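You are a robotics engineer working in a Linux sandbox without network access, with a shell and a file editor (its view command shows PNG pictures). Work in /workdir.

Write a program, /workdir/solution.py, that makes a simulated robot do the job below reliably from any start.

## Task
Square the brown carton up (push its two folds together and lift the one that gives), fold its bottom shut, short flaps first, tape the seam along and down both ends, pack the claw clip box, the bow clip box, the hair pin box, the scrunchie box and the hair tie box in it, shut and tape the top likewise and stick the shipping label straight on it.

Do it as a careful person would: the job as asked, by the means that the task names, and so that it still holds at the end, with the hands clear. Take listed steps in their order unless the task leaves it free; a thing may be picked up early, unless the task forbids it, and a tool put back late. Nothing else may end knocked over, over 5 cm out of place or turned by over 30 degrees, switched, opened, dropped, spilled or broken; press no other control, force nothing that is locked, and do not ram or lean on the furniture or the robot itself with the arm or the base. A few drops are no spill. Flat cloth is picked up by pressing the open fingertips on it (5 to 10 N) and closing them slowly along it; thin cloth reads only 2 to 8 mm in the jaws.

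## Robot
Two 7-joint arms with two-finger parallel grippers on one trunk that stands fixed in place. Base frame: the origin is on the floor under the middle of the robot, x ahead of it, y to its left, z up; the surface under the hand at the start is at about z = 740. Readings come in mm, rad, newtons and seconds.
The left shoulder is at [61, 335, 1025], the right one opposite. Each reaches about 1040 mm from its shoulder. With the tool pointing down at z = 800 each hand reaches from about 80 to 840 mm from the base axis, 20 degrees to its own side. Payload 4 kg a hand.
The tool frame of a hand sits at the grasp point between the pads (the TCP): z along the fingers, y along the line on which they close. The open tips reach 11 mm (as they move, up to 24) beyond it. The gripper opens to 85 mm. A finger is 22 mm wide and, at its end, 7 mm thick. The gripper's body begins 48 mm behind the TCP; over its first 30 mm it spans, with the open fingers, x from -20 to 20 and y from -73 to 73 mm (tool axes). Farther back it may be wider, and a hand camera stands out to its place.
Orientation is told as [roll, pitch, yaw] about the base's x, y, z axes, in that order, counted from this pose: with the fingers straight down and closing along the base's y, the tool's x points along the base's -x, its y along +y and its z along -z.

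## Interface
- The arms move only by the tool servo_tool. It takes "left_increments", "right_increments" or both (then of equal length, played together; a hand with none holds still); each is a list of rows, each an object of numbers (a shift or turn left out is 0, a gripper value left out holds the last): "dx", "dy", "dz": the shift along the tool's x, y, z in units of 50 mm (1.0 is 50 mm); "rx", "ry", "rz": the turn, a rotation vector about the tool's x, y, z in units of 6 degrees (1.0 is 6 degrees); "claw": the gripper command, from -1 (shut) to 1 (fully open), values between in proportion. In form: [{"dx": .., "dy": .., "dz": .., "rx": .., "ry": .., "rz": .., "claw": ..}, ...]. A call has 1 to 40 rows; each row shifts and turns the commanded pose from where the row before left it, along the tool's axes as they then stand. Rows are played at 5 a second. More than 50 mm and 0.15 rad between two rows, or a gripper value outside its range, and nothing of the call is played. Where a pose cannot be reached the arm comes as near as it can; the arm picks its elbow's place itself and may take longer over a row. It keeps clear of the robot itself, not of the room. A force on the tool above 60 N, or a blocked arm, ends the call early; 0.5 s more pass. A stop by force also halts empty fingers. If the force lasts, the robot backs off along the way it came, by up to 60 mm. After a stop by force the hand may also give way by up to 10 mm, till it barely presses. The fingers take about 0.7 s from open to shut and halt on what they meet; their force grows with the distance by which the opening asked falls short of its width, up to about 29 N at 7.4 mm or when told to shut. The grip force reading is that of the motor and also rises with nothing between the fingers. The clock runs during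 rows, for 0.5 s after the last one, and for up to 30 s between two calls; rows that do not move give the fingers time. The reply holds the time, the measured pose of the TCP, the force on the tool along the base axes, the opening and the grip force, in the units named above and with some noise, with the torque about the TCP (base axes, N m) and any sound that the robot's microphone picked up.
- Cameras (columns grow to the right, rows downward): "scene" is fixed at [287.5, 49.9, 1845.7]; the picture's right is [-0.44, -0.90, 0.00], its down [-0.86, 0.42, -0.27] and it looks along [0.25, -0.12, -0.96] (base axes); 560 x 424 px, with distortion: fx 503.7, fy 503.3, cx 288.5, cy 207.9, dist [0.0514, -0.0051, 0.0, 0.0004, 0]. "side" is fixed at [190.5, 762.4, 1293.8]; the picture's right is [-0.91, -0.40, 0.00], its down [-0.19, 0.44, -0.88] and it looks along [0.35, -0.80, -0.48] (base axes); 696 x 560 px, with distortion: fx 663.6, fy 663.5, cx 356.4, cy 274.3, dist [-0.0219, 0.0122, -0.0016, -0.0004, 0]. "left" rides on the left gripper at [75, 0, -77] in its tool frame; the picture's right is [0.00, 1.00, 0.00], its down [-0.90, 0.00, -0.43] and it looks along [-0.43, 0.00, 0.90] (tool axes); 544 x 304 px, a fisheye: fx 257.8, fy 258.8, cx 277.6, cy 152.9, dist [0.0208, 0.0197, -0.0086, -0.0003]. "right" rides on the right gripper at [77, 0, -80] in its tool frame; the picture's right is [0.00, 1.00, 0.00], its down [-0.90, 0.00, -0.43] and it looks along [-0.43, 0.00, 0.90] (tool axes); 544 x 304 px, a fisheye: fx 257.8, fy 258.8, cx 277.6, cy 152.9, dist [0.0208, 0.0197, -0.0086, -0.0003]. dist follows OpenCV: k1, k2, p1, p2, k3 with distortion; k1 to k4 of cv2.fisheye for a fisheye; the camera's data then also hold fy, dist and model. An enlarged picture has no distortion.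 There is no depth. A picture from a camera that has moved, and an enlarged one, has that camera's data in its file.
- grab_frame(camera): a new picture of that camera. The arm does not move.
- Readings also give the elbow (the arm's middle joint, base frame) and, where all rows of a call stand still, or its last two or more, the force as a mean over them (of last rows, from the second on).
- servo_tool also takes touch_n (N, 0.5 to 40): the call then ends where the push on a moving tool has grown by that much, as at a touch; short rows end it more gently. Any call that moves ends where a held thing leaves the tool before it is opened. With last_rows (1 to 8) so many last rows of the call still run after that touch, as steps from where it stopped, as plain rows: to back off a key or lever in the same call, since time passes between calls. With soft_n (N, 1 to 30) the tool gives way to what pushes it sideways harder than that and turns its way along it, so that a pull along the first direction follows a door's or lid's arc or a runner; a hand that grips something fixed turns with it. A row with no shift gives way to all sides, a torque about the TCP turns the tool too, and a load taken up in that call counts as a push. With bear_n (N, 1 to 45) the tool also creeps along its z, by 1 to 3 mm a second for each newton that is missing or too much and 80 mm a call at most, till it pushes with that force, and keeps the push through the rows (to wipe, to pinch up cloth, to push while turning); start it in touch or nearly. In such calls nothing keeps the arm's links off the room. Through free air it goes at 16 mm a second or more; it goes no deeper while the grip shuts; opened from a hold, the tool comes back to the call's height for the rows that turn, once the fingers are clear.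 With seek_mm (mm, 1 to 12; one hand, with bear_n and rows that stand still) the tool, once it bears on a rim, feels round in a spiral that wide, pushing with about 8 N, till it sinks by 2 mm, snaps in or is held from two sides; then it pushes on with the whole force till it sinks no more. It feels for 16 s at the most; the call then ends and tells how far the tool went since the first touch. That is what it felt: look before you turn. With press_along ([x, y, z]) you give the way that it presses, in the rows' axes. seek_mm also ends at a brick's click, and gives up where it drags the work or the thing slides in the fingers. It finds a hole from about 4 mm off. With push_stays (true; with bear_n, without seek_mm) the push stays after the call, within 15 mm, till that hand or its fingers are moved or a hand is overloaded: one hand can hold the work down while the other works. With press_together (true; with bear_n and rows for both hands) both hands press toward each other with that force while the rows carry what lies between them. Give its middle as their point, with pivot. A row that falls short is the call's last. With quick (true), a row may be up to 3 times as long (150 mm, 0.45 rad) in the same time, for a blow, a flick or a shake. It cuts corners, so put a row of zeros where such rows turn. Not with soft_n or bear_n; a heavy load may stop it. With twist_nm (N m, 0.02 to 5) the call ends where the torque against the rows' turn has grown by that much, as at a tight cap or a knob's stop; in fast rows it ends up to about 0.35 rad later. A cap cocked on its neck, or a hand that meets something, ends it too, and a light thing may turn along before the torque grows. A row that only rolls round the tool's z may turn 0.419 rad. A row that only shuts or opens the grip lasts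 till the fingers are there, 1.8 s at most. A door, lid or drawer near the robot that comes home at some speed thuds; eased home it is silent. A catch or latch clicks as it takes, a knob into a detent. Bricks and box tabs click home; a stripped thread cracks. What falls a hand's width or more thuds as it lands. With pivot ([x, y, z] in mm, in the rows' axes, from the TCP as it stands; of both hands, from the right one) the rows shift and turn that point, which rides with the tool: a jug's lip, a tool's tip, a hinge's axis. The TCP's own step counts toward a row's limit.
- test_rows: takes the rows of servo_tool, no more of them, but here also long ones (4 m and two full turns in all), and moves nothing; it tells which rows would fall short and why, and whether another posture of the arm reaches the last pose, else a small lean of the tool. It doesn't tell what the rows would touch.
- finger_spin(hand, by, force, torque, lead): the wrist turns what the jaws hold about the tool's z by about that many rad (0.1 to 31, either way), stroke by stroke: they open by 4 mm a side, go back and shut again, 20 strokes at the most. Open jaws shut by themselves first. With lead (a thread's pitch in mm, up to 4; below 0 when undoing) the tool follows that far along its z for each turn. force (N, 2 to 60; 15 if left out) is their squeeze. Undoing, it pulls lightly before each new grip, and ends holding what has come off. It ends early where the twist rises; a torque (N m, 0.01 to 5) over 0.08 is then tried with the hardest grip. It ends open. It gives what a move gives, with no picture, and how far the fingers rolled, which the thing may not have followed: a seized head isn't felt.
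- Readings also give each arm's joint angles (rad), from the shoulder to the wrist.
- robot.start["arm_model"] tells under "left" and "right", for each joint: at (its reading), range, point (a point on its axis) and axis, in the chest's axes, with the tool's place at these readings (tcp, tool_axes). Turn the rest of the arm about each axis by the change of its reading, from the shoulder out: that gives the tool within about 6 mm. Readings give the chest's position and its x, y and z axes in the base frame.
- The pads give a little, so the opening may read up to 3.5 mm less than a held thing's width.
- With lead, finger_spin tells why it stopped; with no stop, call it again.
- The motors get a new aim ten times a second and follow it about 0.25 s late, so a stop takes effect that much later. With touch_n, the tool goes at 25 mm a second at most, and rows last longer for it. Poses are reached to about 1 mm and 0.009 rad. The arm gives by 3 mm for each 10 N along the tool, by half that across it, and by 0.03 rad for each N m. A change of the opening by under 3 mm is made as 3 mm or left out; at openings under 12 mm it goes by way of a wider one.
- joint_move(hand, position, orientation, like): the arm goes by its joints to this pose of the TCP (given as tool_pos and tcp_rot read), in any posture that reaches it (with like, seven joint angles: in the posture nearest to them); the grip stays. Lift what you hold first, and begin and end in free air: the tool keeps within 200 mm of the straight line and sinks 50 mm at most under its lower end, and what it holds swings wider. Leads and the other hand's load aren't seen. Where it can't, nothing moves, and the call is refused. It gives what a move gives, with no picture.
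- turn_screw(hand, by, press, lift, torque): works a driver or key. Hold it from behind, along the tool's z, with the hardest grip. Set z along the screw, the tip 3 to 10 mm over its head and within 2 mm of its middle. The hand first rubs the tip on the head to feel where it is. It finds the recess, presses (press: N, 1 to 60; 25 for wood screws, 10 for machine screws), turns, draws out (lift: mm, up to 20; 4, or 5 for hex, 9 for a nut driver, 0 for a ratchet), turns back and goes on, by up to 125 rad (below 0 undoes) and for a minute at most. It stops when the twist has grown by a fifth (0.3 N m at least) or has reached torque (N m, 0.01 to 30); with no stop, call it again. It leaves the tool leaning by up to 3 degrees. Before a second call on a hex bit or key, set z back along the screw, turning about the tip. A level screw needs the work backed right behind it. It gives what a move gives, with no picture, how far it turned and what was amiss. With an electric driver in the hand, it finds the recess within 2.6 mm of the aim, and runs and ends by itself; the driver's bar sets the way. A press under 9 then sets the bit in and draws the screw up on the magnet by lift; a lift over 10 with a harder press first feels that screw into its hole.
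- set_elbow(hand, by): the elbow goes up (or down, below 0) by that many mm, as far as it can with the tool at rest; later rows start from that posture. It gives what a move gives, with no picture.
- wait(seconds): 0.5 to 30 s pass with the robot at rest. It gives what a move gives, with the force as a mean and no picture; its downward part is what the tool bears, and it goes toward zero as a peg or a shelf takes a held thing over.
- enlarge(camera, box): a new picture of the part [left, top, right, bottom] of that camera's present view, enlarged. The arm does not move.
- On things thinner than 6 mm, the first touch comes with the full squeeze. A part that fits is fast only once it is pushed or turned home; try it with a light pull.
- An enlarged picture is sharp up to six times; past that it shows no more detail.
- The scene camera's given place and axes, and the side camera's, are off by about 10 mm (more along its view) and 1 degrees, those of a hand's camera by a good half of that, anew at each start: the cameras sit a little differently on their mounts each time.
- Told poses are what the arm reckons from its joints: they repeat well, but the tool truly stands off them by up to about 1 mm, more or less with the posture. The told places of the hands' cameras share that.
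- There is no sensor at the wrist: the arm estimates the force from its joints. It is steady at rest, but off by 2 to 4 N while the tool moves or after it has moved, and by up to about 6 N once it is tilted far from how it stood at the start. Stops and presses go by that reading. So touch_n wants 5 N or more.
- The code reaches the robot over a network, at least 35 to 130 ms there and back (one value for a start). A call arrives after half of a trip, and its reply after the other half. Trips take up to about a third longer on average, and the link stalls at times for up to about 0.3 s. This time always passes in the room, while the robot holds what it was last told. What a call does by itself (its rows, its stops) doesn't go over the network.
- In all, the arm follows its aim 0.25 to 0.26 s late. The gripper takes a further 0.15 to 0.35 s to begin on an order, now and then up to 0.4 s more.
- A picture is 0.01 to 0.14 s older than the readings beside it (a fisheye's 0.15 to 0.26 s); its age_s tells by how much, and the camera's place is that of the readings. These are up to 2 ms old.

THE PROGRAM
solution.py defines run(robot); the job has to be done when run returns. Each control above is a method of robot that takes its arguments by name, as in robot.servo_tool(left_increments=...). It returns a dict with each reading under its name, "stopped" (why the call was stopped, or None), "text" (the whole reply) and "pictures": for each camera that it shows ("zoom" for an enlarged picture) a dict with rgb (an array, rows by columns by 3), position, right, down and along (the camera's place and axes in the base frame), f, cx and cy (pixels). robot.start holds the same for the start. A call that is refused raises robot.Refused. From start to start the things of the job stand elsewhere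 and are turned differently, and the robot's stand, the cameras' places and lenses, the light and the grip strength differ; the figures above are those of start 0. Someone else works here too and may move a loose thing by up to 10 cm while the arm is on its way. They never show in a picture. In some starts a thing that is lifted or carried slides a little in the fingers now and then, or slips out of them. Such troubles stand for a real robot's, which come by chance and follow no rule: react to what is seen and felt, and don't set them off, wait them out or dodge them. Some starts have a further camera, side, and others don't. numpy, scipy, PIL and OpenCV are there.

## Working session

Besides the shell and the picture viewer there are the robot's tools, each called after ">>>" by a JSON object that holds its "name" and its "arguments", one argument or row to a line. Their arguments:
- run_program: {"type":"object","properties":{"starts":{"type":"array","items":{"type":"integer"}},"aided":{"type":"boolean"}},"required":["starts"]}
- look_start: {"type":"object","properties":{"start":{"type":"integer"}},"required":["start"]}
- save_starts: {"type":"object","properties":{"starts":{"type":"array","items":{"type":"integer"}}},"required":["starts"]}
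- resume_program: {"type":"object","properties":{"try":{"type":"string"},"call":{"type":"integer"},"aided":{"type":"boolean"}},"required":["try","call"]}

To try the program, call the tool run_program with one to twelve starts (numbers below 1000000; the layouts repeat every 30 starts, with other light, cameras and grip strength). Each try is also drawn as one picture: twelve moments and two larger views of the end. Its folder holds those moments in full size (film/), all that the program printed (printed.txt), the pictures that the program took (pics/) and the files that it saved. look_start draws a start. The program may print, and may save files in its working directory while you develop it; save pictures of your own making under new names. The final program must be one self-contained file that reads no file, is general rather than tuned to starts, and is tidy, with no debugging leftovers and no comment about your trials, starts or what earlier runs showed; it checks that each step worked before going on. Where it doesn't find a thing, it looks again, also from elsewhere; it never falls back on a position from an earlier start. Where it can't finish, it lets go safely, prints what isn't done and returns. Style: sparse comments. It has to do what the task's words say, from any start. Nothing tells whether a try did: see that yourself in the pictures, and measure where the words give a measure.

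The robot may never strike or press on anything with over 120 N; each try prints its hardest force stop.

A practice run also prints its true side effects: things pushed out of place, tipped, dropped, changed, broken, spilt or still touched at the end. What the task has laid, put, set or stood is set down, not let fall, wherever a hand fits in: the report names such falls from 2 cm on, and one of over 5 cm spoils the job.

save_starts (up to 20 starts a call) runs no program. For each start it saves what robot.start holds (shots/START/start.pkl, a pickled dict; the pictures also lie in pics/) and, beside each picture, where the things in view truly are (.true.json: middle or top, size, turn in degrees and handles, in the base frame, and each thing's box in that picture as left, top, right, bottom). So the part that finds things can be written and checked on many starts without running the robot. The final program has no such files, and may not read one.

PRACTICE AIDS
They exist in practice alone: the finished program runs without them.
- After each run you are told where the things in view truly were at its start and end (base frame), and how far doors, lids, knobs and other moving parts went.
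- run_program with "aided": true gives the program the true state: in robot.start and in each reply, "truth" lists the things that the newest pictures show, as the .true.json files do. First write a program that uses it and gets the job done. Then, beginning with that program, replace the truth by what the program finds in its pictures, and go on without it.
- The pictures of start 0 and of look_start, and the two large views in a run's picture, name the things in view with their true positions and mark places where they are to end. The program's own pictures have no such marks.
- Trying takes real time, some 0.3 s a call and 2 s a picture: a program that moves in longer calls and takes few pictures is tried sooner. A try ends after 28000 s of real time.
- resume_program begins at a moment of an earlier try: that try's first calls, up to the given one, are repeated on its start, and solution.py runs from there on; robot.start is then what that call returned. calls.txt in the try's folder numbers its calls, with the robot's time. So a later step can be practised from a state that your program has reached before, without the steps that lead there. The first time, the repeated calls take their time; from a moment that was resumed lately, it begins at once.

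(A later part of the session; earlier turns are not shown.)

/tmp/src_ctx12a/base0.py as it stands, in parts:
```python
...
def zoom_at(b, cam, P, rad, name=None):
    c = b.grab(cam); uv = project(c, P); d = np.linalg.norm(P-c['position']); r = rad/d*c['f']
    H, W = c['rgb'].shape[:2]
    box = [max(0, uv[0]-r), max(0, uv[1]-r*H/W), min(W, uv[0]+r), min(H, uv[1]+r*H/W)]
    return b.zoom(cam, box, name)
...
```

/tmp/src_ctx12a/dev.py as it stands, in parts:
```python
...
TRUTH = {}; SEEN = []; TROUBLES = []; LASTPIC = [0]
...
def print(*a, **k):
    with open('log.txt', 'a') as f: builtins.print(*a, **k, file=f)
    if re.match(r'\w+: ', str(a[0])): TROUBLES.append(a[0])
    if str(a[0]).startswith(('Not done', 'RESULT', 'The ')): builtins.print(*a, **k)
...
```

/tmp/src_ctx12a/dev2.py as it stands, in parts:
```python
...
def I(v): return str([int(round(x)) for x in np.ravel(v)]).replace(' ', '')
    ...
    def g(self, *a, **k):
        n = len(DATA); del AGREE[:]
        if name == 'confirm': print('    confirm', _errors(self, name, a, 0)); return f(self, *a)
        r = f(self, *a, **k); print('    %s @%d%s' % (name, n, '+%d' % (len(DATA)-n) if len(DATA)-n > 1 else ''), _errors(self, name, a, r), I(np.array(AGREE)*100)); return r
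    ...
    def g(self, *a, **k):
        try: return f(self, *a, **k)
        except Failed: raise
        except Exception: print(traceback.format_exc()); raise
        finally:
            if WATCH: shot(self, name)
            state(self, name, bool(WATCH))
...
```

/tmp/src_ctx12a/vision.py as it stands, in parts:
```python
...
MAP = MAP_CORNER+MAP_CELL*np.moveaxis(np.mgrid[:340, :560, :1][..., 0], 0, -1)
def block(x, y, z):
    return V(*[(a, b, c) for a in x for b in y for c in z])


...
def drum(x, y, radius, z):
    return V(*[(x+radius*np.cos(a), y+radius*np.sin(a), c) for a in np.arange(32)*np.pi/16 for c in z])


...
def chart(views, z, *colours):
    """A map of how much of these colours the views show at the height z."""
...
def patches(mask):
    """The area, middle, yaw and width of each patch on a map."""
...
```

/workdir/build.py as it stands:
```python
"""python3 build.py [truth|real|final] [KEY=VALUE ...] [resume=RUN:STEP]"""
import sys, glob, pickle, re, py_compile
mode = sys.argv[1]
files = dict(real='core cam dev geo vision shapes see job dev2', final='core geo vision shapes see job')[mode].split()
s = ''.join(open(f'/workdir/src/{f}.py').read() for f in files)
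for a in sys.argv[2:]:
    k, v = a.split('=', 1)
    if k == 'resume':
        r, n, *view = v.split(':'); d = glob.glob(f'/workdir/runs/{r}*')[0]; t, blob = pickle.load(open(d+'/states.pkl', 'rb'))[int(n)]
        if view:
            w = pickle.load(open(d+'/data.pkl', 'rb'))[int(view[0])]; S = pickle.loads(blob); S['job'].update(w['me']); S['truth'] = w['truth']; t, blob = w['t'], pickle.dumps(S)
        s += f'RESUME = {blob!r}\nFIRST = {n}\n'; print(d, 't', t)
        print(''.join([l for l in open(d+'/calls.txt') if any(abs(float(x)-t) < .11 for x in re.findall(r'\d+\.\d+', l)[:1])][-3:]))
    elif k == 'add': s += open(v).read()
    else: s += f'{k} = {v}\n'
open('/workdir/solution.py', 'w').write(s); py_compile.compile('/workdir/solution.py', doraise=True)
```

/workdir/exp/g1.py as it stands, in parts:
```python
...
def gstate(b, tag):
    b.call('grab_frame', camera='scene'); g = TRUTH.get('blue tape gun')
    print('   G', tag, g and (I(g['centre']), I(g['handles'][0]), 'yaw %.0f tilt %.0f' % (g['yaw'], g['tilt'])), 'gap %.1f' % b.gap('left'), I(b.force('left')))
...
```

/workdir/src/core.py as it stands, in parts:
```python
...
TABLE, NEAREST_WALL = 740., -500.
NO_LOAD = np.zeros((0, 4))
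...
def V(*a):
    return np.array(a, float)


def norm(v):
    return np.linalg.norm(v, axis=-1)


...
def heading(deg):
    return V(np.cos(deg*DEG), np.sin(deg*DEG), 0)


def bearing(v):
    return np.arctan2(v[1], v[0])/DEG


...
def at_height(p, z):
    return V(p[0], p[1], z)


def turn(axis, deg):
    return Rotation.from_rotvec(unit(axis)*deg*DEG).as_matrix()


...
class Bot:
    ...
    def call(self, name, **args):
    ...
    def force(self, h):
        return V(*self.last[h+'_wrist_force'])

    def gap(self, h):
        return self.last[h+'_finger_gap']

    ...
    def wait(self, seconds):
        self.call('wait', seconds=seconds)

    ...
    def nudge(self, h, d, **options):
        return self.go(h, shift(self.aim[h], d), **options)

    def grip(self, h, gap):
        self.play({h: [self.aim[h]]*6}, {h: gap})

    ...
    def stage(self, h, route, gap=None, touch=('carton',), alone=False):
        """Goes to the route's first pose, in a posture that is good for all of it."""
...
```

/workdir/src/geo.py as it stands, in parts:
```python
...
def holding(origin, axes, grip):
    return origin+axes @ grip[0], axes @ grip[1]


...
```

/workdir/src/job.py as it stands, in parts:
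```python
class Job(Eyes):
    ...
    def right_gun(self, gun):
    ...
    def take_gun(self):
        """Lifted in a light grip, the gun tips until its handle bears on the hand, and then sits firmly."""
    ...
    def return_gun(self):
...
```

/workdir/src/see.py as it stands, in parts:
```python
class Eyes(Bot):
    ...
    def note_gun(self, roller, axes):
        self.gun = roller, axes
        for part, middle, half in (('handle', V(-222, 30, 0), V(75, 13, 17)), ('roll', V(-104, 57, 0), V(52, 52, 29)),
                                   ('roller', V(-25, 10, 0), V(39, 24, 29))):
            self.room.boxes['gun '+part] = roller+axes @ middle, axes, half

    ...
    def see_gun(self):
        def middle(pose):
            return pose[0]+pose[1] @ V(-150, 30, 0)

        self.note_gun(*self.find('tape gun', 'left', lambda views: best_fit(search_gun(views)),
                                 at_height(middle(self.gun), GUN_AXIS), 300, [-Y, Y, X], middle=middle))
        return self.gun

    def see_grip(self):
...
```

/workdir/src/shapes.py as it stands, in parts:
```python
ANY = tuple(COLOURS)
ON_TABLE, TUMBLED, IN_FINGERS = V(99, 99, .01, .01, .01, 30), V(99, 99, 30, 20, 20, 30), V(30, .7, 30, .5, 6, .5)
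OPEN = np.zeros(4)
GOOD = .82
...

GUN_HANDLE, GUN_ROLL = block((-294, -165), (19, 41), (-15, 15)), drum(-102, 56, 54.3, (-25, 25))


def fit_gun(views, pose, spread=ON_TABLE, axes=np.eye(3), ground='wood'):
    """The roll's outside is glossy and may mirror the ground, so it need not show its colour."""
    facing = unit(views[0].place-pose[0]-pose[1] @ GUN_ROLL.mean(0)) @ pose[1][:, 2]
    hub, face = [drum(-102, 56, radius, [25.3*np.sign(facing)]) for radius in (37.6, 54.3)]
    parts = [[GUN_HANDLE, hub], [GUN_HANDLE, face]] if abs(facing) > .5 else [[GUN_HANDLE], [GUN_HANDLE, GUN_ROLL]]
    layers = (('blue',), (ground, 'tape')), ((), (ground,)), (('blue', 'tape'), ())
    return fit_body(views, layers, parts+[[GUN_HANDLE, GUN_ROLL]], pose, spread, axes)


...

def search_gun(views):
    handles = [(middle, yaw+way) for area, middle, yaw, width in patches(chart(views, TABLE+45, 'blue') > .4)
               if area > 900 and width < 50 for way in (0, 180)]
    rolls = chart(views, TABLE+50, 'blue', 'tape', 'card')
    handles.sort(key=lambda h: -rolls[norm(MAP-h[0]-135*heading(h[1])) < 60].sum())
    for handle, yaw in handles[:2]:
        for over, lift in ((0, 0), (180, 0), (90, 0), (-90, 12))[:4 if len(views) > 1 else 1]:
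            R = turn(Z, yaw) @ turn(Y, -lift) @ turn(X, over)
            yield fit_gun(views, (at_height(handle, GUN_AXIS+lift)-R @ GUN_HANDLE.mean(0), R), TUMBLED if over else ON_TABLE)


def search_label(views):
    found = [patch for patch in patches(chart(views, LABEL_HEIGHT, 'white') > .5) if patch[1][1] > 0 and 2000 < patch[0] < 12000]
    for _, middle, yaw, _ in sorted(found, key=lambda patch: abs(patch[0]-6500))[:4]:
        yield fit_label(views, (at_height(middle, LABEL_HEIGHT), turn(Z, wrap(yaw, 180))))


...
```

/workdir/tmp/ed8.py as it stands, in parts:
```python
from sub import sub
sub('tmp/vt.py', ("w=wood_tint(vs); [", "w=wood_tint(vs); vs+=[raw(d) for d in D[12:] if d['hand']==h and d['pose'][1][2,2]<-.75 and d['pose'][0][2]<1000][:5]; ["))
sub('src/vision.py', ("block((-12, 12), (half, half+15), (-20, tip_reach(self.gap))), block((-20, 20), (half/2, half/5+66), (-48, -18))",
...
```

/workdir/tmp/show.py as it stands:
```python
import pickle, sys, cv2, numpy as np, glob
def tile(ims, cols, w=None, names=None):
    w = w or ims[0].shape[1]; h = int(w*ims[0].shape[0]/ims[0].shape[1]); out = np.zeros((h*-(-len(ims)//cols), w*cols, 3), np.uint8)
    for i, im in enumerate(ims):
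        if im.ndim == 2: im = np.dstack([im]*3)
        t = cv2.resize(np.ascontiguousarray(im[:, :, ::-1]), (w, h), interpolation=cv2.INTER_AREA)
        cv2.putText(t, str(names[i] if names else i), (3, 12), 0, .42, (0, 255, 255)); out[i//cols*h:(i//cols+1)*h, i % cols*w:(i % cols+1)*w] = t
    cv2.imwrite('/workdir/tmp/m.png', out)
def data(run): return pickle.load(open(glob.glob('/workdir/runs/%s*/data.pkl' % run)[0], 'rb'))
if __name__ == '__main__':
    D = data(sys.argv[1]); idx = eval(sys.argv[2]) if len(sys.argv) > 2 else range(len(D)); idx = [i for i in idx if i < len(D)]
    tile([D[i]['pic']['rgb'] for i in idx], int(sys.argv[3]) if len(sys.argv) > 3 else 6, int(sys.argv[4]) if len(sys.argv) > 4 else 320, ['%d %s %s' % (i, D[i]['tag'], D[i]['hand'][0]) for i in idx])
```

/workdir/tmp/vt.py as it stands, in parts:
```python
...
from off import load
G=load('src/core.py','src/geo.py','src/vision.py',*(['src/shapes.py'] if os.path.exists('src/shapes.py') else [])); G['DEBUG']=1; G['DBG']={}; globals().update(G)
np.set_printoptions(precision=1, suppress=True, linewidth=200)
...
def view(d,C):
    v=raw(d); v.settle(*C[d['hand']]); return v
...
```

```bash
cd /workdir && cat > tmp/g2.py <<'E'
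exec(open('tmp/vt.py').read())
for run,idx in (('071_start60',(17,16)),('071_start60',(18,17,16)),('071_start63',(17,16))):
    D=data(run); C=D[idx[0]]['me']['mount']; vs=[view(D[i],C) for i in idx]; g=D[idx[0]]['truth']['blue tape gun']
    print(run, g['centre'], g['handles'], g['yaw'], g['tilt'])
    print([(int(a),m[:2],int(y),int(w)) for a,m,y,w in patches(chart(vs,TABLE+45,'blue')>.4)])
    for (p,R),q in search_gun(vs): print('   ',p+R@V(-235,30,0),R[:,0],R[:,2],'%.2f'%q)
E
python3 tmp/g2.py; python3 tmp/show.py 071_start60 "[16,17,18,19]" 4 360
```

```text
071_start60 [669.0, 261.0, 817.0] [[679.0, 337.0, 873.0]] -97.0 90
[(9544, array([699.5, 418.5]), 79, 48)]
    [709.6 457.8 769. ] [-0.3 -1.  -0. ] [-0. -0.  1.] 0.68
    [687.7 376.4 856.6] [-0.2 -1.  -0.1] [-0.8  0.2 -0.5] 0.80
    [678.1 330.7 877.3] [-0.  -0.7 -0.7] [-1.   0.2 -0.2] 0.84
    [678.1 331.6 879.2] [-0.1 -0.9 -0.4] [ 1.  -0.2  0.2] 0.84
    [696.4 362.9 769. ] [ 0.2  1.  -0. ] [0. 0. 1.] 0.72
    [683.5 347.6 808.8] [ 0.1  1.  -0. ] [-0.2  0.  -1. ] 0.74
    [677.3 324.7 855.7] [ 0.2  1.  -0.1] [ 0.9 -0.2 -0.3] 0.89
    [676.5 323.  868. ] [0.2 1.  0.1] [-1.   0.2  0.1] 0.90
071_start60 [669.0, 261.0, 817.0] [[679.0, 337.0, 873.0]] -97.0 90
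[(36, array([672., 298.]), -90, 6), (895, array([679.5, 325. ]), 0, 24), (643, array([ 603.6, -425.3]), -26, 16)]
071_start63 [635.0, 263.0, 789.0] [[722.0, 297.0, 772.0]] -159.0 90
[(3447, array([705.7, 292.4]), 5, 46)]
    [717.4 302.3 769. ] [-1.  -0.1  0. ] [0. 0. 1.] 0.74
    [716.5 298.4 779.4] [-0.9 -0.3  0.4] [ 0.2 -0.9 -0.4] 0.90
    [703.6 292.6 786. ] [-0.9 -0.3  0.2] [-0.3  0.9  0.2] 0.85
    [714.7 294.2 788.2] [-0.8 -0.3  0.4] [ 0.3 -0.9 -0. ] 0.93
    [708.9 296.8 769. ] [ 0.9  0.3 -0. ] [0. 0. 1.] 0.70
    [701.9 291.6 792.1] [ 0.7  0.3 -0.6] [-0.1 -0.8 -0.5] 0.87
    [707.3 297.1 773.4] [ 0.8  0.3 -0.5] [ 0.2 -0.9 -0.3] 0.77
    [693.1 287.8 792.9] [ 0.9  0.3 -0.4] [-0.3  0.9  0.2] 0.75
```

View /workdir/tmp/m.png

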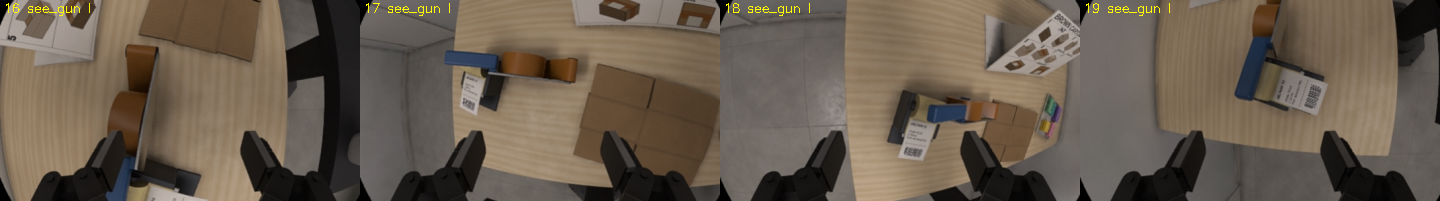

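```bash
cd /workdir && python3 - <<'E'
s=open('src/shapes.py').read()
a=s.index('def search_gun('); b=s.index('def search_label(')
s=s[:a]+'''def search_gun(views):
    for over, rise, height in GUN_LIES:
        handles = [(middle, yaw+way) for area, middle, yaw, width in patches(chart(views, TABLE+height+14, 'blue') > .4)
                   if area > 900 and width < 50 for way in (0, 180)]
        rolls = chart(views, TABLE+50, 'blue', 'tape', 'card')
        handles.sort(key=lambda h: -rolls[norm(MAP-h[0]-135*heading(h[1])) < 60].sum())
        for handle, yaw in handles[:2]:
            R = turn(Z, yaw) @ turn(Y, -rise) @ turn(X, over)
            yield fit_gun(views, (at_height(handle, TABLE+height)-R @ GUN_HANDLE.mean(0), R), FALLEN if over else ON_TABLE)


'''+s[b:]
s=s.replace('''ON_TABLE, TUMBLED, IN_FINGERS = V(99, 99, .01, .01, .01, 30), V(99, 99, 30, 20, 20, 30), V(30, .7, 30, .5, 6, .5)
''','''ON_TABLE, FALLEN, TUMBLED = V(99, 99, .01, .01, .01, 30), V(99, 99, 1, .6, .6, 30), V(99, 99, 30, 20, 20, 30)
IN_FINGERS = V(30, .7, 30, .5, 6, .5)
''')
s=s.replace('''GUN_HANDLE, GUN_ROLL = block((-294, -165), (19, 41), (-15, 15)), drum(-102, 56, 54.3, (-25, 25))
''','''GUN_HANDLE, GUN_ROLL = block((-294, -165), (19, 41), (-15, 15)), drum(-102, 56, 54.3, (-25, 25))
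GUN_NOSE = np.r_[drum(0, 0, 12.5, (-25, 25)), block([-102], (2, 4), (-25, 25))]
# How the gun can come to lie: its turn about the handle, the rise of its nose, and the handle's height.
GUN_LIES = (0, 0, 29), (180, 6, 21), (-90, -25, 131), (-90, 20, 34), (90, 6, 17)
''')
s=s.replace("else [[GUN_HANDLE], [GUN_HANDLE, GUN_ROLL]]","else [[GUN_HANDLE], [GUN_HANDLE, GUN_ROLL, GUN_NOSE]]")
s=s.replace("parts+[[GUN_HANDLE, GUN_ROLL]], pose","parts+[[GUN_HANDLE, GUN_ROLL, GUN_NOSE]], pose")
open('src/shapes.py','w').write(s)
E
cat > tmp/g2.py <<'E'
exec(open('tmp/vt.py').read())
for run,idx in (('071_start60',(16,)),('071_start60',(17,16)),('071_start60',(18,17,16)),('071_start63',(16,)),('071_start63',(17,16)),('071_start71',(16,)),('071_start71',(19,)),('071_start71',(24,))):
    D=data(run); C=D[idx[0]]['me']['mount']; vs=[view(D[i],C) for i in idx]; g=D[idx[0]]['truth']['blue tape gun']
    print(run, idx, g['handles'], g['yaw'], g['tilt'])
    F=list(search_gun(vs)); print('    ',[round(q,2) for _,q in F])
    if F: (p,R),q=max(F,key=lambda f:f[1]); print('    ',p+R@V(-235,30,0),'%.0f'%bearing(R[:,0]),R[:,0],R[:,2],'%.2f'%q)
E
python3 tmp/g2.py
```

```text
071_start60 (16,) [[679.0, 337.0, 873.0]] -97.0 90
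     []
071_start60 (17, 16) [[679.0, 337.0, 873.0]] -97.0 90
     [np.float64(0.62), np.float64(0.72), np.float64(0.91), np.float64(0.75), np.float64(0.72), np.float64(0.79)]
     [679.  336.7 873.2] -97 [-0.1 -0.9 -0.4] [ 1.  -0.1  0. ] 0.91
071_start60 (18, 17, 16) [[679.0, 337.0, 873.0]] -97.0 90
     [np.float64(0.92), np.float64(0.7), np.float64(0.73), np.float64(0.65)]
     [678.9 335.8 874.4] -97 [-0.1 -0.9 -0.4] [ 1.  -0.1  0. ] 0.92
071_start63 (16,) [[722.0, 297.0, 772.0]] -159.0 90
     [np.float64(0.77), np.float64(0.68), np.float64(0.86), np.float64(0.69), np.float64(0.97), np.float64(0.71), np.float64(0.8), np.float64(0.74)]
     [727.6 297.6 770.7] -159 [-0.9 -0.3  0.3] [ 0.4 -0.9 -0. ] 0.97
071_start63 (17, 16) [[722.0, 297.0, 772.0]] -159.0 90
     [np.float64(0.74), np.float64(0.7), np.float64(0.69), np.float64(0.71), np.float64(0.69), np.float64(0.68), np.float64(0.91), np.float64(0.74), np.float64(0.76), np.float64(0.74)]
     [719.8 299.3 772.5] -159 [-0.9 -0.3  0.4] [ 0.4 -0.9  0. ] 0.91
071_start71 (16,) [[503.0, 312.0, 761.0]] 0.0 174
     [np.float64(0.79), np.float64(0.99), np.float64(0.6), np.float64(0.98), np.float64(0.67), np.float64(0.86), np.float64(0.76), np.float64(0.92)]
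     [515.3 310.3 769. ] 179 [-1.  0. -0.] [-0.  0.  1.] 0.99
071_start71 (19,) [[519.0, 316.0, 769.0]] 0.0 0
     [np.float64(0.98), np.float64(0.95), np.float64(0.77), np.float64(0.94), np.float64(0.59), np.float64(0.57), np.float64(0.76), np.float64(0.91), np.float64(0.8), np.float64(0.91)]
     [518.7 316.5 769. ] 1 [1. 0. 0.] [-0.  0.  1.] 0.98
071_start71 (24,) [[483.0, 245.0, 769.0]] 19.0 0
     [np.float64(0.99), np.float64(0.96), np.float64(0.8), np.float64(0.96), np.float64(0.57), np.float64(0.58), np.float64(0.75), np.float64(0.86), np.float64(0.74), np.float64(0.94)]
     [481.5 241.6 769. ] 20 [0.9 0.3 0. ] [-0.  0.  1.] 0.99
```

```bash
cd /workdir && cat > exp/g1.py <<'E'
def gstate(b, tag):
    b.call('grab_frame', camera='scene'); g = TRUTH.get('blue tape gun')
    print('   G', tag, g and (I(g['centre']), I(g['handles'][0]), 'yaw %.0f tilt %.0f' % (g['yaw'], g['tilt'])), 'gap %.1f' % b.gap('left'), I(b.force('left')))
_rg = Job.right_gun
def rg(self, gun):
    try: _rg(self, gun)
    finally: gstate(self, 'righted'); zoom_at(self, 'side' if 'side' in CAMS else 'scene', at_height(gun[0]+gun[1] @ V(-140, 30, 0), 800), 300, 'r%03d' % (self.last['t']/10))
Job.right_gun = rg
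def steps(self):
    def flip():
        gun = self.see_gun(); self.gun_home = self.home
        self.right_gun((gun[0]+gun[1] @ V(0, 60, 0), gun[1] @ turn(X, 180))); self.gun_home = None
    def first():
        self.take_gun(); self.home = self.gun_home; self.return_gun()
    def back():
        self.gun_home = self.home; self.return_gun(); gstate(self, 'back')
    def drop(over):
        if not self.gun_taken: self.take_gun()
        self.see_grip(); r, A = self.home; R = A @ turn(X, over)
        self.stage('left', [holding(at_height(r+A @ V(-150, 30, 0)-R @ V(-150, 30, 0), TABLE+(135 if over < 0 else 100)), R, self.in_hand)], None, ('gun',))
        self.carrying.clear(); self.grip('left', 70); self.nudge('left', -60*self.aim['left'][1][:, 2], step=10); self.wait(2); self.gun_taken = False; self.arm['left'].load = NO_LOAD; self.note_gun(*self.home); gstate(self, 'dropped')
    return [('survey', self.survey), ('first', first), ('flip', flip), ('back', back), ('drop', drop, -80), ('back', back), ('drop', drop, 80), ('back', back)]
Job.steps = steps
E
python3 build.py real add=exp/g1.py
```

```text
(no output)
```

>>> {"name": "run_program", "arguments": {
  "starts": [60,63,67],
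  "aided": true
}}

```text
start 60: the program ran to its end; ended at 541 s after 256 calls; force stops 0; side effects: none; picture: runs/072_start60/film.png
truly, at the start (base frame, mm): brown carton middle [535.0, -15.0, 742.0], turned -103.0 degrees; claw clip box middle [573.0, -518.0, 761.0], turned 158.0 degrees; brown carton inside top [496.0, -6.0, 818.0], turned -103.0 degrees; bow clip box middle [484.0, -477.0, 757.0], turned 153.0 degrees; hair pin box middle [604.0, -458.0, 754.0], turned 154.0 degrees; scrunchie box middle [521.0, -379.0, 761.0], turned 160.0 degrees; hair tie box middle [628.0, -398.0, 758.0], turned 157.0 degrees; shipping label middle [596.0, 381.0, 815.0], turned -107.0 degrees; brown carton left bottom flap middle [464.0, 32.0, 748.0], turned to 0.0 degrees (shut 90.0, open 0.0); brown carton front bottom flap middle [453.0, 4.0, 742.0], turned to 0.0 degrees (shut 90.0, open 0.0); brown carton back bottom flap middle [419.0, -142.0, 751.0], turned to 0.0 degrees (shut 90.0, open 0.0); brown carton left wall middle [542.0, 14.0, 748.0], turned to 2.0 degrees (shut 90.0, open 0.0); brown carton back wall middle [501.0, -161.0, 751.0], turned to 178.0 degrees (shut 90.0, open 0.0); brown carton left top flap middle [619.0, -4.0, 748.0], turned to 0.0 degrees (shut 90.0, open 0.0); white order tray middle [556.0, -438.0, 747.0], turned 156.0 degrees; brown carton front top flap middle [616.0, -34.0, 742.0], turned to 0.0 degrees (shut 90.0, open 0.0)
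truly, at the end (base frame, mm): brown carton middle [535.0, -16.0, 742.0], turned -103.0 degrees; claw clip box middle [573.0, -518.0, 761.0], turned 158.0 degrees; brown carton inside top [496.0, -7.0, 818.0], turned -103.0 degrees; bow clip box middle [484.0, -477.0, 757.0], turned 153.0 degrees; hair pin box middle [604.0, -458.0, 754.0], turned 154.0 degrees; scrunchie box middle [521.0, -379.0, 761.0], turned 160.0 degrees; hair tie box middle [628.0, -398.0, 758.0], turned 157.0 degrees; shipping label middle [596.0, 381.0, 815.0], turned -107.0 degrees; blue tape gun middle [590.0, 200.0, 769.0], turned -2.0 degrees; label feeder middle [629.0, 371.0, 793.0], turned -107.0 degrees; brown carton left wall middle [542.0, 13.0, 748.0], turned to 2.0 degrees (shut 90.0, open 0.0); brown carton left bottom flap middle [464.0, 32.0, 748.0], turned to 0.0 degrees (shut 90.0, open 0.0); brown carton left top flap middle [619.0, -5.0, 748.0], turned to 0.3 degrees (shut 90.0, open 0.0); brown carton front bottom flap middle [453.0, 3.0, 742.0], turned to 0.2 degrees (shut 90.0, open 0.0); brown carton front top flap middle [616.0, -35.0, 742.0], turned to 0.0 degrees (shut 90.0, open 0.0); white order tray middle [556.0, -438.0, 747.0], turned 156.0 degrees
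truly, parts that move: brown carton left bottom flap turns from 90 (shut) to 0 (open) degrees: 0 at the start, 0 to 0 on the way, 0 at the end; brown carton front bottom flap turns from 90 (shut) to 0 (open) degrees: 0 at the start, 0 to 0.2 on the way, 0.2 at the end; brown carton back bottom flap turns from 90 (shut) to 0 (open) degrees: 0 at the start, 0 to 0 on the way, -0 at the end; brown carton left wall turns from 90 (shut) to 0 (open) degrees: 2 at the start, 2 to 2 on the way, 2 at the end; brown carton back wall turns from 90 (shut) to 0 (open) degrees: 178 at the start, 178 to 178 on the way, 178 at the end; brown carton left top flap turns from 90 (shut) to 0 (open) degrees: 0 at the start, 0 to 0.3 on the way, 0.3 at the end; brown carton front top flap turns from 90 (shut) to 0 (open) degrees: 0 at the start, 0 to 0.1 on the way, 0 at the end; brown carton back top flap turns from 90 (shut) to 0 (open) degrees: 0 at the start, 0 to 0 on the way, 0 at the end
RESULT 585 s real, 0 troubles:

start 63: the program ran to its end; ended at 692 s after 338 calls; force stops 0; side effects: none; picture: runs/072_start63/film.png
truly, at the start (base frame, mm): brown carton middle [474.0, -54.0, 742.0], turned -96.0 degrees; claw clip box middle [339.0, -457.0, 761.0], turned 77.0 degrees; brown carton inside top [435.0, -50.0, 818.0], turned -96.0 degrees; bow clip box middle [367.0, -363.0, 757.0], turned 72.0 degrees; hair pin box middle [404.0, -479.0, 754.0], turned 73.0 degrees; scrunchie box middle [469.0, -384.0, 761.0], turned 79.0 degrees; hair tie box middle [466.0, -494.0, 758.0], turned 76.0 degrees; shipping label middle [509.0, 334.0, 815.0], turned -81.0 degrees; brown carton left bottom flap middle [398.0, -16.0, 748.0], turned to 0.0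 degrees (shut 90.0, open 0.0); brown carton front bottom flap middle [391.0, -46.0, 742.0], turned to 0.0 degrees (shut 90.0, open 0.0); brown carton left wall middle [477.0, -24.0, 748.0], turned to 2.0 degrees (shut 90.0, open 0.0); brown carton left top flap middle [557.0, -32.0, 748.0], turned to 0.0 degrees (shut 90.0, open 0.0); brown carton back bottom flap middle [376.0, -195.0, 751.0], turned to 0.0 degrees (shut 90.0, open 0.0); blue tape gun middle [484.0, 188.0, 769.0], turned 1.0 degrees; white order tray middle [416.0, -428.0, 747.0], turned 75.0 degrees; brown carton front top flap middle [558.0, -62.0, 742.0], turned to 0.0 degrees (shut 90.0, open 0.0)
truly, at the end (base frame, mm): brown carton middle [477.0, -66.0, 742.0], turned -100.0 degrees; claw clip box middle [339.0, -457.0, 761.0], turned 77.0 degrees; brown carton inside top [438.0, -60.0, 818.0], turned -100.0 degrees; bow clip box middle [367.0, -363.0, 757.0], turned 72.0 degrees; hair pin box middle [404.0, -479.0, 754.0], turned 73.0 degrees; scrunchie box middle [469.0, -385.0, 761.0], turned 79.0 degrees; hair tie box middle [466.0, -494.0, 758.0], turned 76.0 degrees; shipping label middle [509.0, 334.0, 815.0], turned -81.0 degrees; blue tape gun middle [478.0, 191.0, 769.0], turned 1.0 degrees; label feeder middle [543.0, 339.0, 793.0], turned -81.0 degrees; brown carton left bottom flap middle [403.0, -23.0, 749.0], turned to -0.6 degrees (shut 90.0, open 0.0); brown carton left wall middle [482.0, -37.0, 748.0], turned to 2.0 degrees (shut 90.0, open 0.0); brown carton left top flap middle [561.0, -50.0, 748.0], turned to 0.2 degrees (shut 90.0, open 0.0); brown carton front bottom flap middle [394.0, -52.0, 742.0], turned to 1.0 degrees (shut 90.0, open 0.0); white order tray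 middle [416.0, -429.0, 747.0], turned 75.0 degrees; brown carton front top flap middle [559.0, -80.0, 742.0], turned to 0.2 degrees (shut 90.0, open 0.0)
truly, parts that move: brown carton left bottom flap turns from 90 (shut) to 0 (open) degrees: 0 at the start, -0.6 to 0 on the way, -0.6 at the end; brown carton front bottom flap turns from 90 (shut) to 0 (open) degrees: 0 at the start, 0 to 1.1 on the way, 1 at the end; brown carton left wall turns from 90 (shut) to 0 (open) degrees: 2 at the start, 2 to 2 on the way, 2 at the end; brown carton left top flap turns from 90 (shut) to 0 (open) degrees: 0 at the start, 0 to 0.2 on the way, 0.2 at the end; brown carton back bottom flap turns from 90 (shut) to 0 (open) degrees: 0 at the start, 0 to 0.6 on the way, 0.4 at the end; brown carton front top flap turns from 90 (shut) to 0 (open) degrees: 0 at the start, 0 to 0.2 on the way, 0.2 at the end; brown carton back wall turns from 90 (shut) to 0 (open) degrees: 178 at the start, 178 to 178 on the way, 178 at the end; brown carton right bottom flap turns from 90 (shut) to 0 (open) degrees: -0 at the start, -0.2 to -0 on the way, -0 at the end
RESULT 721 s real, 2 troubles: drop: left hand out of reach, approached as far as the arm can: row 2 ; drop: the tape gun is not plainly seen

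start 67: the program ran to its end; ended at 627 s after 287 calls; force stops 0; side effects: none; picture: runs/072_start67/film.png
truly, at the start (base frame, mm): brown carton middle [469.0, 49.0, 742.0], turned -96.0 degrees; claw clip box middle [562.0, -418.0, 761.0], turned -171.0 degrees; brown carton inside top [430.0, 54.0, 818.0], turned -96.0 degrees; bow clip box middle [464.0, -428.0, 757.0], turned -176.0 degrees; hair pin box middle [557.0, -350.0, 754.0], turned -175.0 degrees; scrunchie box middle [446.0, -326.0, 761.0], turned -169.0 degrees; hair tie box middle [548.0, -287.0, 758.0], turned -172.0 degrees; shipping label middle [531.0, 478.0, 815.0], turned -97.0 degrees; brown carton left top flap middle [552.0, 70.0, 748.0], turned to 0.0 degrees (shut 90.0, open 0.0); brown carton left wall middle [472.0, 79.0, 748.0], turned to 2.0 degrees (shut 90.0, open 0.0); brown carton front top flap middle [552.0, 40.0, 742.0], turned to 0.0 degrees (shut 90.0, open 0.0); white order tray middle [506.0, -358.0, 747.0], turned -173.0 degrees; brown carton left bottom flap middle [393.0, 88.0, 748.0], turned to 0.0 degrees (shut 90.0, open 0.0); brown carton front bottom flap middle [386.0, 59.0, 742.0], turned to 0.0 degrees (shut 90.0, open 0.0); brown carton back wall middle [452.0, -100.0, 751.0], turned to 178.0 degrees (shut 90.0, open 0.0); brown carton back top flap middle [535.0, -109.0, 751.0], turned to 0.0 degrees (shut 90.0, open 0.0)
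truly, at the end (base frame, mm): brown carton middle [469.0, 35.0, 742.0], turned -99.0 degrees; claw clip box middle [562.0, -418.0, 761.0], turned -171.0 degrees; brown carton inside top [430.0, 40.0, 818.0], turned -99.0 degrees; bow clip box middle [464.0, -428.0, 757.0], turned -176.0 degrees; hair pin box middle [557.0, -350.0, 754.0], turned -175.0 degrees; scrunchie box middle [446.0, -326.0, 761.0], turned -169.0 degrees; hair tie box middle [548.0, -287.0, 758.0], turned -172.0 degrees; shipping label middle [531.0, 478.0, 815.0], turned -97.0 degrees; blue tape gun middle [516.0, 294.0, 769.0], turned -4.0 degrees; label feeder middle [565.0, 474.0, 793.0], turned -97.0 degrees; brown carton left wall middle [474.0, 64.0, 748.0], turned to 2.0 degrees (shut 90.0, open 0.0); brown carton left top flap middle [553.0, 52.0, 748.0], turned to 0.0 degrees (shut 90.0, open 0.0); brown carton left bottom flap middle [395.0, 76.0, 748.0], turned to 0.0 degrees (shut 90.0, open 0.0); carton leaflet middle [799.0, 125.0, 873.0], turned -91.0 degrees; brown carton front top flap middle [552.0, 22.0, 742.0], turned to 0.0 degrees (shut 90.0, open 0.0); brown carton front bottom flap middle [386.0, 47.0, 742.0], turned to 0.0 degrees (shut 90.0, open 0.0)
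truly, parts that move: brown carton left top flap turns from 90 (shut) to 0 (open) degrees: 0 at the start, 0 to 0 on the way, 0 at the end; brown carton left wall turns from 90 (shut) to 0 (open) degrees: 2 at the start, 2 to 2 on the way, 2 at the end; brown carton front top flap turns from 90 (shut) to 0 (open) degrees: 0 at the start, 0 to 0 on the way, 0 at the end; brown carton left bottom flap turns from 90 (shut) to 0 (open) degrees: 0 at the start, 0 to 0 on the way, 0 at the end; brown carton front bottom flap turns from 90 (shut) to 0 (open) degrees: 0 at the start, 0 to 0 on the way, 0 at the end; brown carton back wall turns from 90 (shut) to 0 (open) degrees: 178 at the start, 178 to 178 on the way, 178 at the end; brown carton back top flap turns from 90 (shut) to 0 (open) degrees: 0 at the start, 0 to 0 on the way, 0 at the end; brown carton right bottom flap turns from 90 (shut) to 0 (open) degrees: -0 at the start, -0 to -0 on the way, -0 at the end
RESULT 630 s real, 0 troubles:
```

```bash
cd /workdir && for s in 60 63 67; do echo == $s; grep '   G \|STOP\|NOTE\|^drop\|^back\|see_gun @[0-9]*+' runs/072_start$s/log.txt | cut -c1-130; done
```

```text
== 60
   G righted ('[582,175,767]', '[489,196,761]', 'yaw -3 tilt 175') gap 75.1 [1,-1,0]
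   G righted ('[591,206,769]', '[497,191,769]', 'yaw -2 tilt 0') gap 75.1 [1,-1,0]
   G back ('[593,205,769]', '[499,192,769]', 'yaw -3 tilt 0') gap 85.2 [0,0,-2]
   G dropped ('[545,226,807]', '[456,246,834]', 'yaw -13 tilt 90') gap 70.3 [-1,0,-2]
    see_gun @23+2 [408,174,769] up [0,0,10] err [-2,-1,-5] 1.4 tilt 7 [95,94]
   G back ('[595,203,769]', '[501,189,769]', 'yaw -2 tilt 0') gap 85.2 [1,-1,0]
   G dropped ('[595,242,769]', '[503,266,769]', 'yaw -25 tilt 0') gap 70.3 [-1,1,-2]
   G back ('[590,200,769]', '[496,186,769]', 'yaw -2 tilt 0') gap 85.2 [2,0,0]
== 63
   G righted ('[479,153,767]', '[386,168,761]', 'yaw 1 tilt 176') gap 75.1 [0,-1,1]
    see_gun @16+3 [384,170,759] up [1,0,-10] err [-2,2,-2] 0.1 tilt 176 [92,97,98]
   G righted ('[485,189,769]', '[392,170,769]', 'yaw 1 tilt 0') gap 75.1 [1,0,1]
   G back ('[482,189,769]', '[388,170,769]', 'yaw 1 tilt 0') gap 85.3 [0,-1,1]
drop: left hand out of reach, approached as far as the arm can: row 2 (row 2: joint 2, 4 at its end (1 is at the shoulder); short 
    NOTE heard: thud t=421
drop: the tape gun is not plainly seen
    see_gun @31+3 [240,-59,769] up [0,0,10] err [-2,1,-11] 0.5 tilt 1 [93,91,94]
   G dropped ('[435,213,809]', '[350,241,842]', 'yaw -18 tilt 90') gap 69.9 [-1,2,0]
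    see_gun @36+2 [318,225,769] up [0,0,10] err [-2,2,0] 0.8 tilt 0 [98,97]
   G back ('[481,190,769]', '[388,172,769]', 'yaw 1 tilt 0') gap 85.3 [0,0,2]
   G dropped ('[460,101,852]', '[368,115,871]', 'yaw -9 tilt 90') gap 71.2 [-1,0,-3]
   G back ('[478,191,769]', '[384,172,769]', 'yaw 1 tilt 0') gap 85.3 [0,-1,2]
== 67
   G righted ('[523,263,767]', '[432,287,761]', 'yaw -4 tilt 176') gap 74.8 [0,1,1]
    see_gun @16+3 [431,288,760] up [1,0,-10] err [-1,1,-1] 0.3 tilt 176 [93,98,98]
   G righted ('[524,296,769]', '[429,285,769]', 'yaw -4 tilt 0') gap 75.7 [1,0,-1]
   G back ('[522,297,769]', '[427,287,769]', 'yaw -4 tilt 0') gap 85.2 [0,1,1]
   G dropped ('[471,331,810]', '[384,352,843]', 'yaw -14 tilt 90') gap 70.0 [0,0,0]
    see_gun @25+2 [352,314,769] up [0,0,10] err [0,0,0] -0.1 tilt 0 [99,97]
   G back ('[519,295,769]', '[425,285,769]', 'yaw -4 tilt 0') gap 85.2 [-1,0,0]
   G dropped ('[493,188,819]', '[434,236,878]', 'yaw -27 tilt 136') gap 70.7 [0,1,-1]
    see_gun @32+3 [428,317,760] up [1,0,-10] err [0,2,-1] -0.1 tilt 176 [93,99,99]
   G righted ('[531,294,769]', '[437,283,769]', 'yaw -4 tilt 0') gap 75.1 [0,0,0]
   G back ('[516,294,769]', '[421,282,769]', 'yaw -4 tilt 0') gap 85.2 [-1,0,1]
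```

```bash
cd /workdir && python3 build.py real add=exp/g1.py resume=071_start60:3 LAST=4 && cp solution.py tmp/s60.py; python3 build.py real add=exp/g1.py resume=071_start63:3 LAST=4
```

```text
/workdir/runs/071_start60 t 218.1
124 218.1 s servo_tool
125 218.2 s grab_frame

/workdir/runs/071_start63 t 217.8
130 217.8 s servo_tool
131 217.9 s grab_frame
```

>>> {"name": "resume_program", "arguments": {
  "try": "071_start63",
  "call": 131,
  "aided": true
}}

```text
start 63: the program ran to its end; ended at 357 s after 66 calls; force stops 0; side effects: none; picture: runs/073_start63/film.png
truly, at the start (base frame, mm): brown carton middle [474.0, -54.0, 742.0], turned -96.0 degrees; claw clip box middle [339.0, -457.0, 761.0], turned 77.0 degrees; brown carton inside top [435.0, -50.0, 818.0], turned -96.0 degrees; bow clip box middle [367.0, -363.0, 757.0], turned 72.0 degrees; hair pin box middle [404.0, -479.0, 754.0], turned 73.0 degrees; scrunchie box middle [469.0, -384.0, 761.0], turned 79.0 degrees; hair tie box middle [466.0, -494.0, 758.0], turned 76.0 degrees; shipping label middle [509.0, 334.0, 815.0], turned -81.0 degrees; brown carton left bottom flap middle [398.0, -16.0, 748.0], turned to 0.0 degrees (shut 90.0, open 0.0); brown carton front bottom flap middle [391.0, -46.0, 742.0], turned to 0.0 degrees (shut 90.0, open 0.0); brown carton left wall middle [477.0, -24.0, 748.0], turned to 2.0 degrees (shut 90.0, open 0.0); brown carton left top flap middle [557.0, -32.0, 748.0], turned to 0.0 degrees (shut 90.0, open 0.0); brown carton back bottom flap middle [376.0, -195.0, 751.0], turned to 0.0 degrees (shut 90.0, open 0.0); blue tape gun middle [484.0, 188.0, 769.0], turned 1.0 degrees; white order tray middle [416.0, -428.0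, 747.0], turned 75.0 degrees; brown carton front top flap middle [558.0, -62.0, 742.0], turned to 0.0 degrees (shut 90.0, open 0.0)
truly, at the end (base frame, mm): brown carton middle [474.0, -54.0, 742.0], turned -96.0 degrees; claw clip box middle [339.0, -457.0, 761.0], turned 77.0 degrees; brown carton inside top [435.0, -50.0, 818.0], turned -96.0 degrees; bow clip box middle [367.0, -363.0, 757.0], turned 72.0 degrees; hair pin box middle [404.0, -479.0, 754.0], turned 73.0 degrees; scrunchie box middle [469.0, -384.0, 761.0], turned 79.0 degrees; hair tie box middle [466.0, -494.0, 758.0], turned 76.0 degrees; shipping label middle [510.0, 333.0, 815.0], turned -79.0 degrees; blue tape gun middle [479.0, 187.0, 769.0], turned 1.0 degrees; label feeder middle [543.0, 340.0, 793.0], turned -79.0 degrees; brown carton left wall middle [477.0, -24.0, 748.0], turned to 2.0 degrees (shut 90.0, open 0.0); brown carton left bottom flap middle [398.0, -16.0, 748.0], turned to 0.0 degrees (shut 90.0, open 0.0); brown carton left top flap middle [557.0, -32.0, 748.0], turned to 0.0 degrees (shut 90.0, open 0.0); brown carton front bottom flap middle [391.0, -46.0, 742.0], turned to 0.0 degrees (shut 90.0, open 0.0); brown carton front top flap middle [558.0, -62.0, 742.0], turned to 0.0 degrees (shut 90.0, open 0.0); white order tray middle [416.0, -428.0, 747.0], turned 75.0 degrees
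truly, parts that move: brown carton left bottom flap turns from 90 (shut) to 0 (open) degrees: 0 at the start, 0 to 0 on the way, 0 at the end; brown carton front bottom flap turns from 90 (shut) to 0 (open) degrees: 0 at the start, 0 to 0 on the way, 0 at the end; brown carton left wall turns from 90 (shut) to 0 (open) degrees: 2 at the start, 2 to 2 on the way, 2 at the end; brown carton left top flap turns from 90 (shut) to 0 (open) degrees: 0 at the start, 0 to 0 on the way, 0 at the end; brown carton back bottom flap turns from 90 (shut) to 0 (open) degrees: 0 at the start, 0 to 0 on the way, 0 at the end; brown carton front top flap turns from 90 (shut) to 0 (open) degrees: 0 at the start, 0 to 0 on the way, 0 at the end; brown carton back wall turns from 90 (shut) to 0 (open) degrees: 178 at the start, 178 to 178 on the way, 178 at the end; brown carton right bottom flap turns from 90 (shut) to 0 (open) degrees: -0 at the start, -0 to -0 on the way, -0 at the end
RESULT 113 s real, 1 troubles: back: the hand met something on its way to the gun
```

```bash
cd /workdir && grep -v ' jm ' runs/073_start63/log.txt | cut -c1-150; cp tmp/s60.py solution.py
```

```text
#3 back t=219
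    see_gun @0+2 [725,300,771] up [4,-9,0] err [3,3,-1] 0.7 tilt 90 [97,94]
    STOP stopped in row 14 (left hand): the force on the tool changed by as much as was a t=243 [0.2, -1.6, 1.9] [1.3, -0.6, 1.2]
   G righted ('[635,263,789]', '[722,297,772]', 'yaw -159 tilt 90') gap 75.1 [0,-2,2]
take_gun t=243 l[0,-2,2] r[1,-1,1] lw=2 | c[474,-54,742] y-96 t0
back: the hand met something on its way to the gun
    see_gun @2 [723,295,773] up [3,-9,0] err [1,-2,1] 0.5 tilt 90 [95]
   G righted ('[482,120,769]', '[396,79,769]', 'yaw 15 tilt 0') gap 75.7 [0,0,1]
    see_gun @3+2 [396,79,769] up [0,0,10] err [0,0,0] 0.2 tilt 0 [99,95]
    confirm tape gun [1,0,0] 0.93
take_gun t=329 l[0,-1,-2] r[2,-1,2] lw=2 | c[474,-54,742] y-96 t0
put_gun_back t=352 l[1,0,1] r[0,-1,1] lw=2 | c[474,-54,742] y-96 t0
    see_gun @6 [387,168,769] up [0,0,10] err [1,-1,0] -0.0 tilt 0 [98]
   G back ('[479,187,769]', '[386,169,769]', 'yaw 1 tilt 0') gap 85.3 [1,1,2]
RESULT 113 s real, 1 troubles: back: the hand met something on its way to the gun
```

>>> {"name": "resume_program", "arguments": {
  "try": "071_start60",
  "call": 125,
  "aided": true
}}

```text
start 60: the program ran to its end; ended at 320 s after 48 calls; force stops 0; side effects: none; picture: runs/074_start60/film.png
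truly, at the start (base frame, mm): brown carton middle [535.0, -15.0, 742.0], turned -103.0 degrees; claw clip box middle [573.0, -518.0, 761.0], turned 158.0 degrees; brown carton inside top [496.0, -6.0, 818.0], turned -103.0 degrees; bow clip box middle [484.0, -477.0, 757.0], turned 153.0 degrees; hair pin box middle [604.0, -458.0, 754.0], turned 154.0 degrees; scrunchie box middle [521.0, -379.0, 761.0], turned 160.0 degrees; hair tie box middle [628.0, -398.0, 758.0], turned 157.0 degrees; shipping label middle [596.0, 381.0, 815.0], turned -107.0 degrees; brown carton left bottom flap middle [464.0, 32.0, 748.0], turned to 0.0 degrees (shut 90.0, open 0.0); brown carton front bottom flap middle [453.0, 4.0, 742.0], turned to 0.0 degrees (shut 90.0, open 0.0); brown carton back bottom flap middle [419.0, -142.0, 751.0], turned to 0.0 degrees (shut 90.0, open 0.0); brown carton left wall middle [542.0, 14.0, 748.0], turned to 2.0 degrees (shut 90.0, open 0.0); brown carton back wall middle [501.0, -161.0, 751.0], turned to 178.0 degrees (shut 90.0, open 0.0); brown carton left top flap middle [619.0, -4.0, 748.0], turned to 0.0 degrees (shut 90.0, open 0.0); white order tray middle [556.0, -438.0, 747.0], turned 156.0 degrees; brown carton front top flap middle [616.0, -34.0, 742.0], turned to 0.0 degrees (shut 90.0, open 0.0)
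truly, at the end (base frame, mm): brown carton middle [534.0, -17.0, 742.0], turned -103.0 degrees; claw clip box middle [573.0, -518.0, 761.0], turned 158.0 degrees; brown carton inside top [495.0, -8.0, 818.0], turned -103.0 degrees; bow clip box middle [484.0, -477.0, 757.0], turned 153.0 degrees; hair pin box middle [604.0, -458.0, 754.0], turned 154.0 degrees; scrunchie box middle [521.0, -379.0, 761.0], turned 160.0 degrees; hair tie box middle [628.0, -398.0, 758.0], turned 157.0 degrees; shipping label middle [596.0, 381.0, 815.0], turned -107.0 degrees; blue tape gun middle [590.0, 211.0, 769.0], turned -2.0 degrees; label feeder middle [629.0, 371.0, 793.0], turned -107.0 degrees; brown carton left wall middle [541.0, 12.0, 748.0], turned to 2.0 degrees (shut 90.0, open 0.0); brown carton left bottom flap middle [463.0, 30.0, 748.0], turned to 0.3 degrees (shut 90.0, open 0.0); brown carton left top flap middle [619.0, -6.0, 748.0], turned to 0.0 degrees (shut 90.0, open 0.0); brown carton front bottom flap middle [452.0, 2.0, 742.0], turned to 0.0 degrees (shut 90.0, open 0.0); brown carton front top flap middle [616.0, -36.0, 742.0], turned to 0.0 degrees (shut 90.0, open 0.0); white order tray middle [556.0, -438.0, 747.0], turned 156.0 degrees
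truly, parts that move: brown carton left bottom flap turns from 90 (shut) to 0 (open) degrees: 0 at the start, 0 to 0.4 on the way, 0.3 at the end; brown carton front bottom flap turns from 90 (shut) to 0 (open) degrees: 0 at the start, 0 to 0 on the way, 0 at the end; brown carton back bottom flap turns from 90 (shut) to 0 (open) degrees: 0 at the start, 0 to 0 on the way, 0 at the end; brown carton left wall turns from 90 (shut) to 0 (open) degrees: 2 at the start, 2 to 2 on the way, 2 at the end; brown carton back wall turns from 90 (shut) to 0 (open) degrees: 178 at the start, 178 to 178 on the way, 178 at the end; brown carton left top flap turns from 90 (shut) to 0 (open) degrees: 0 at the start, 0 to 0 on the way, 0 at the end; brown carton front top flap turns from 90 (shut) to 0 (open) degrees: 0 at the start, 0 to 0 on the way, 0 at the end; brown carton back top flap turns from 90 (shut) to 0 (open) degrees: 0 at the start, 0 to 0 on the way, 0 at the end
RESULT 85 s real, 0 troubles:
```

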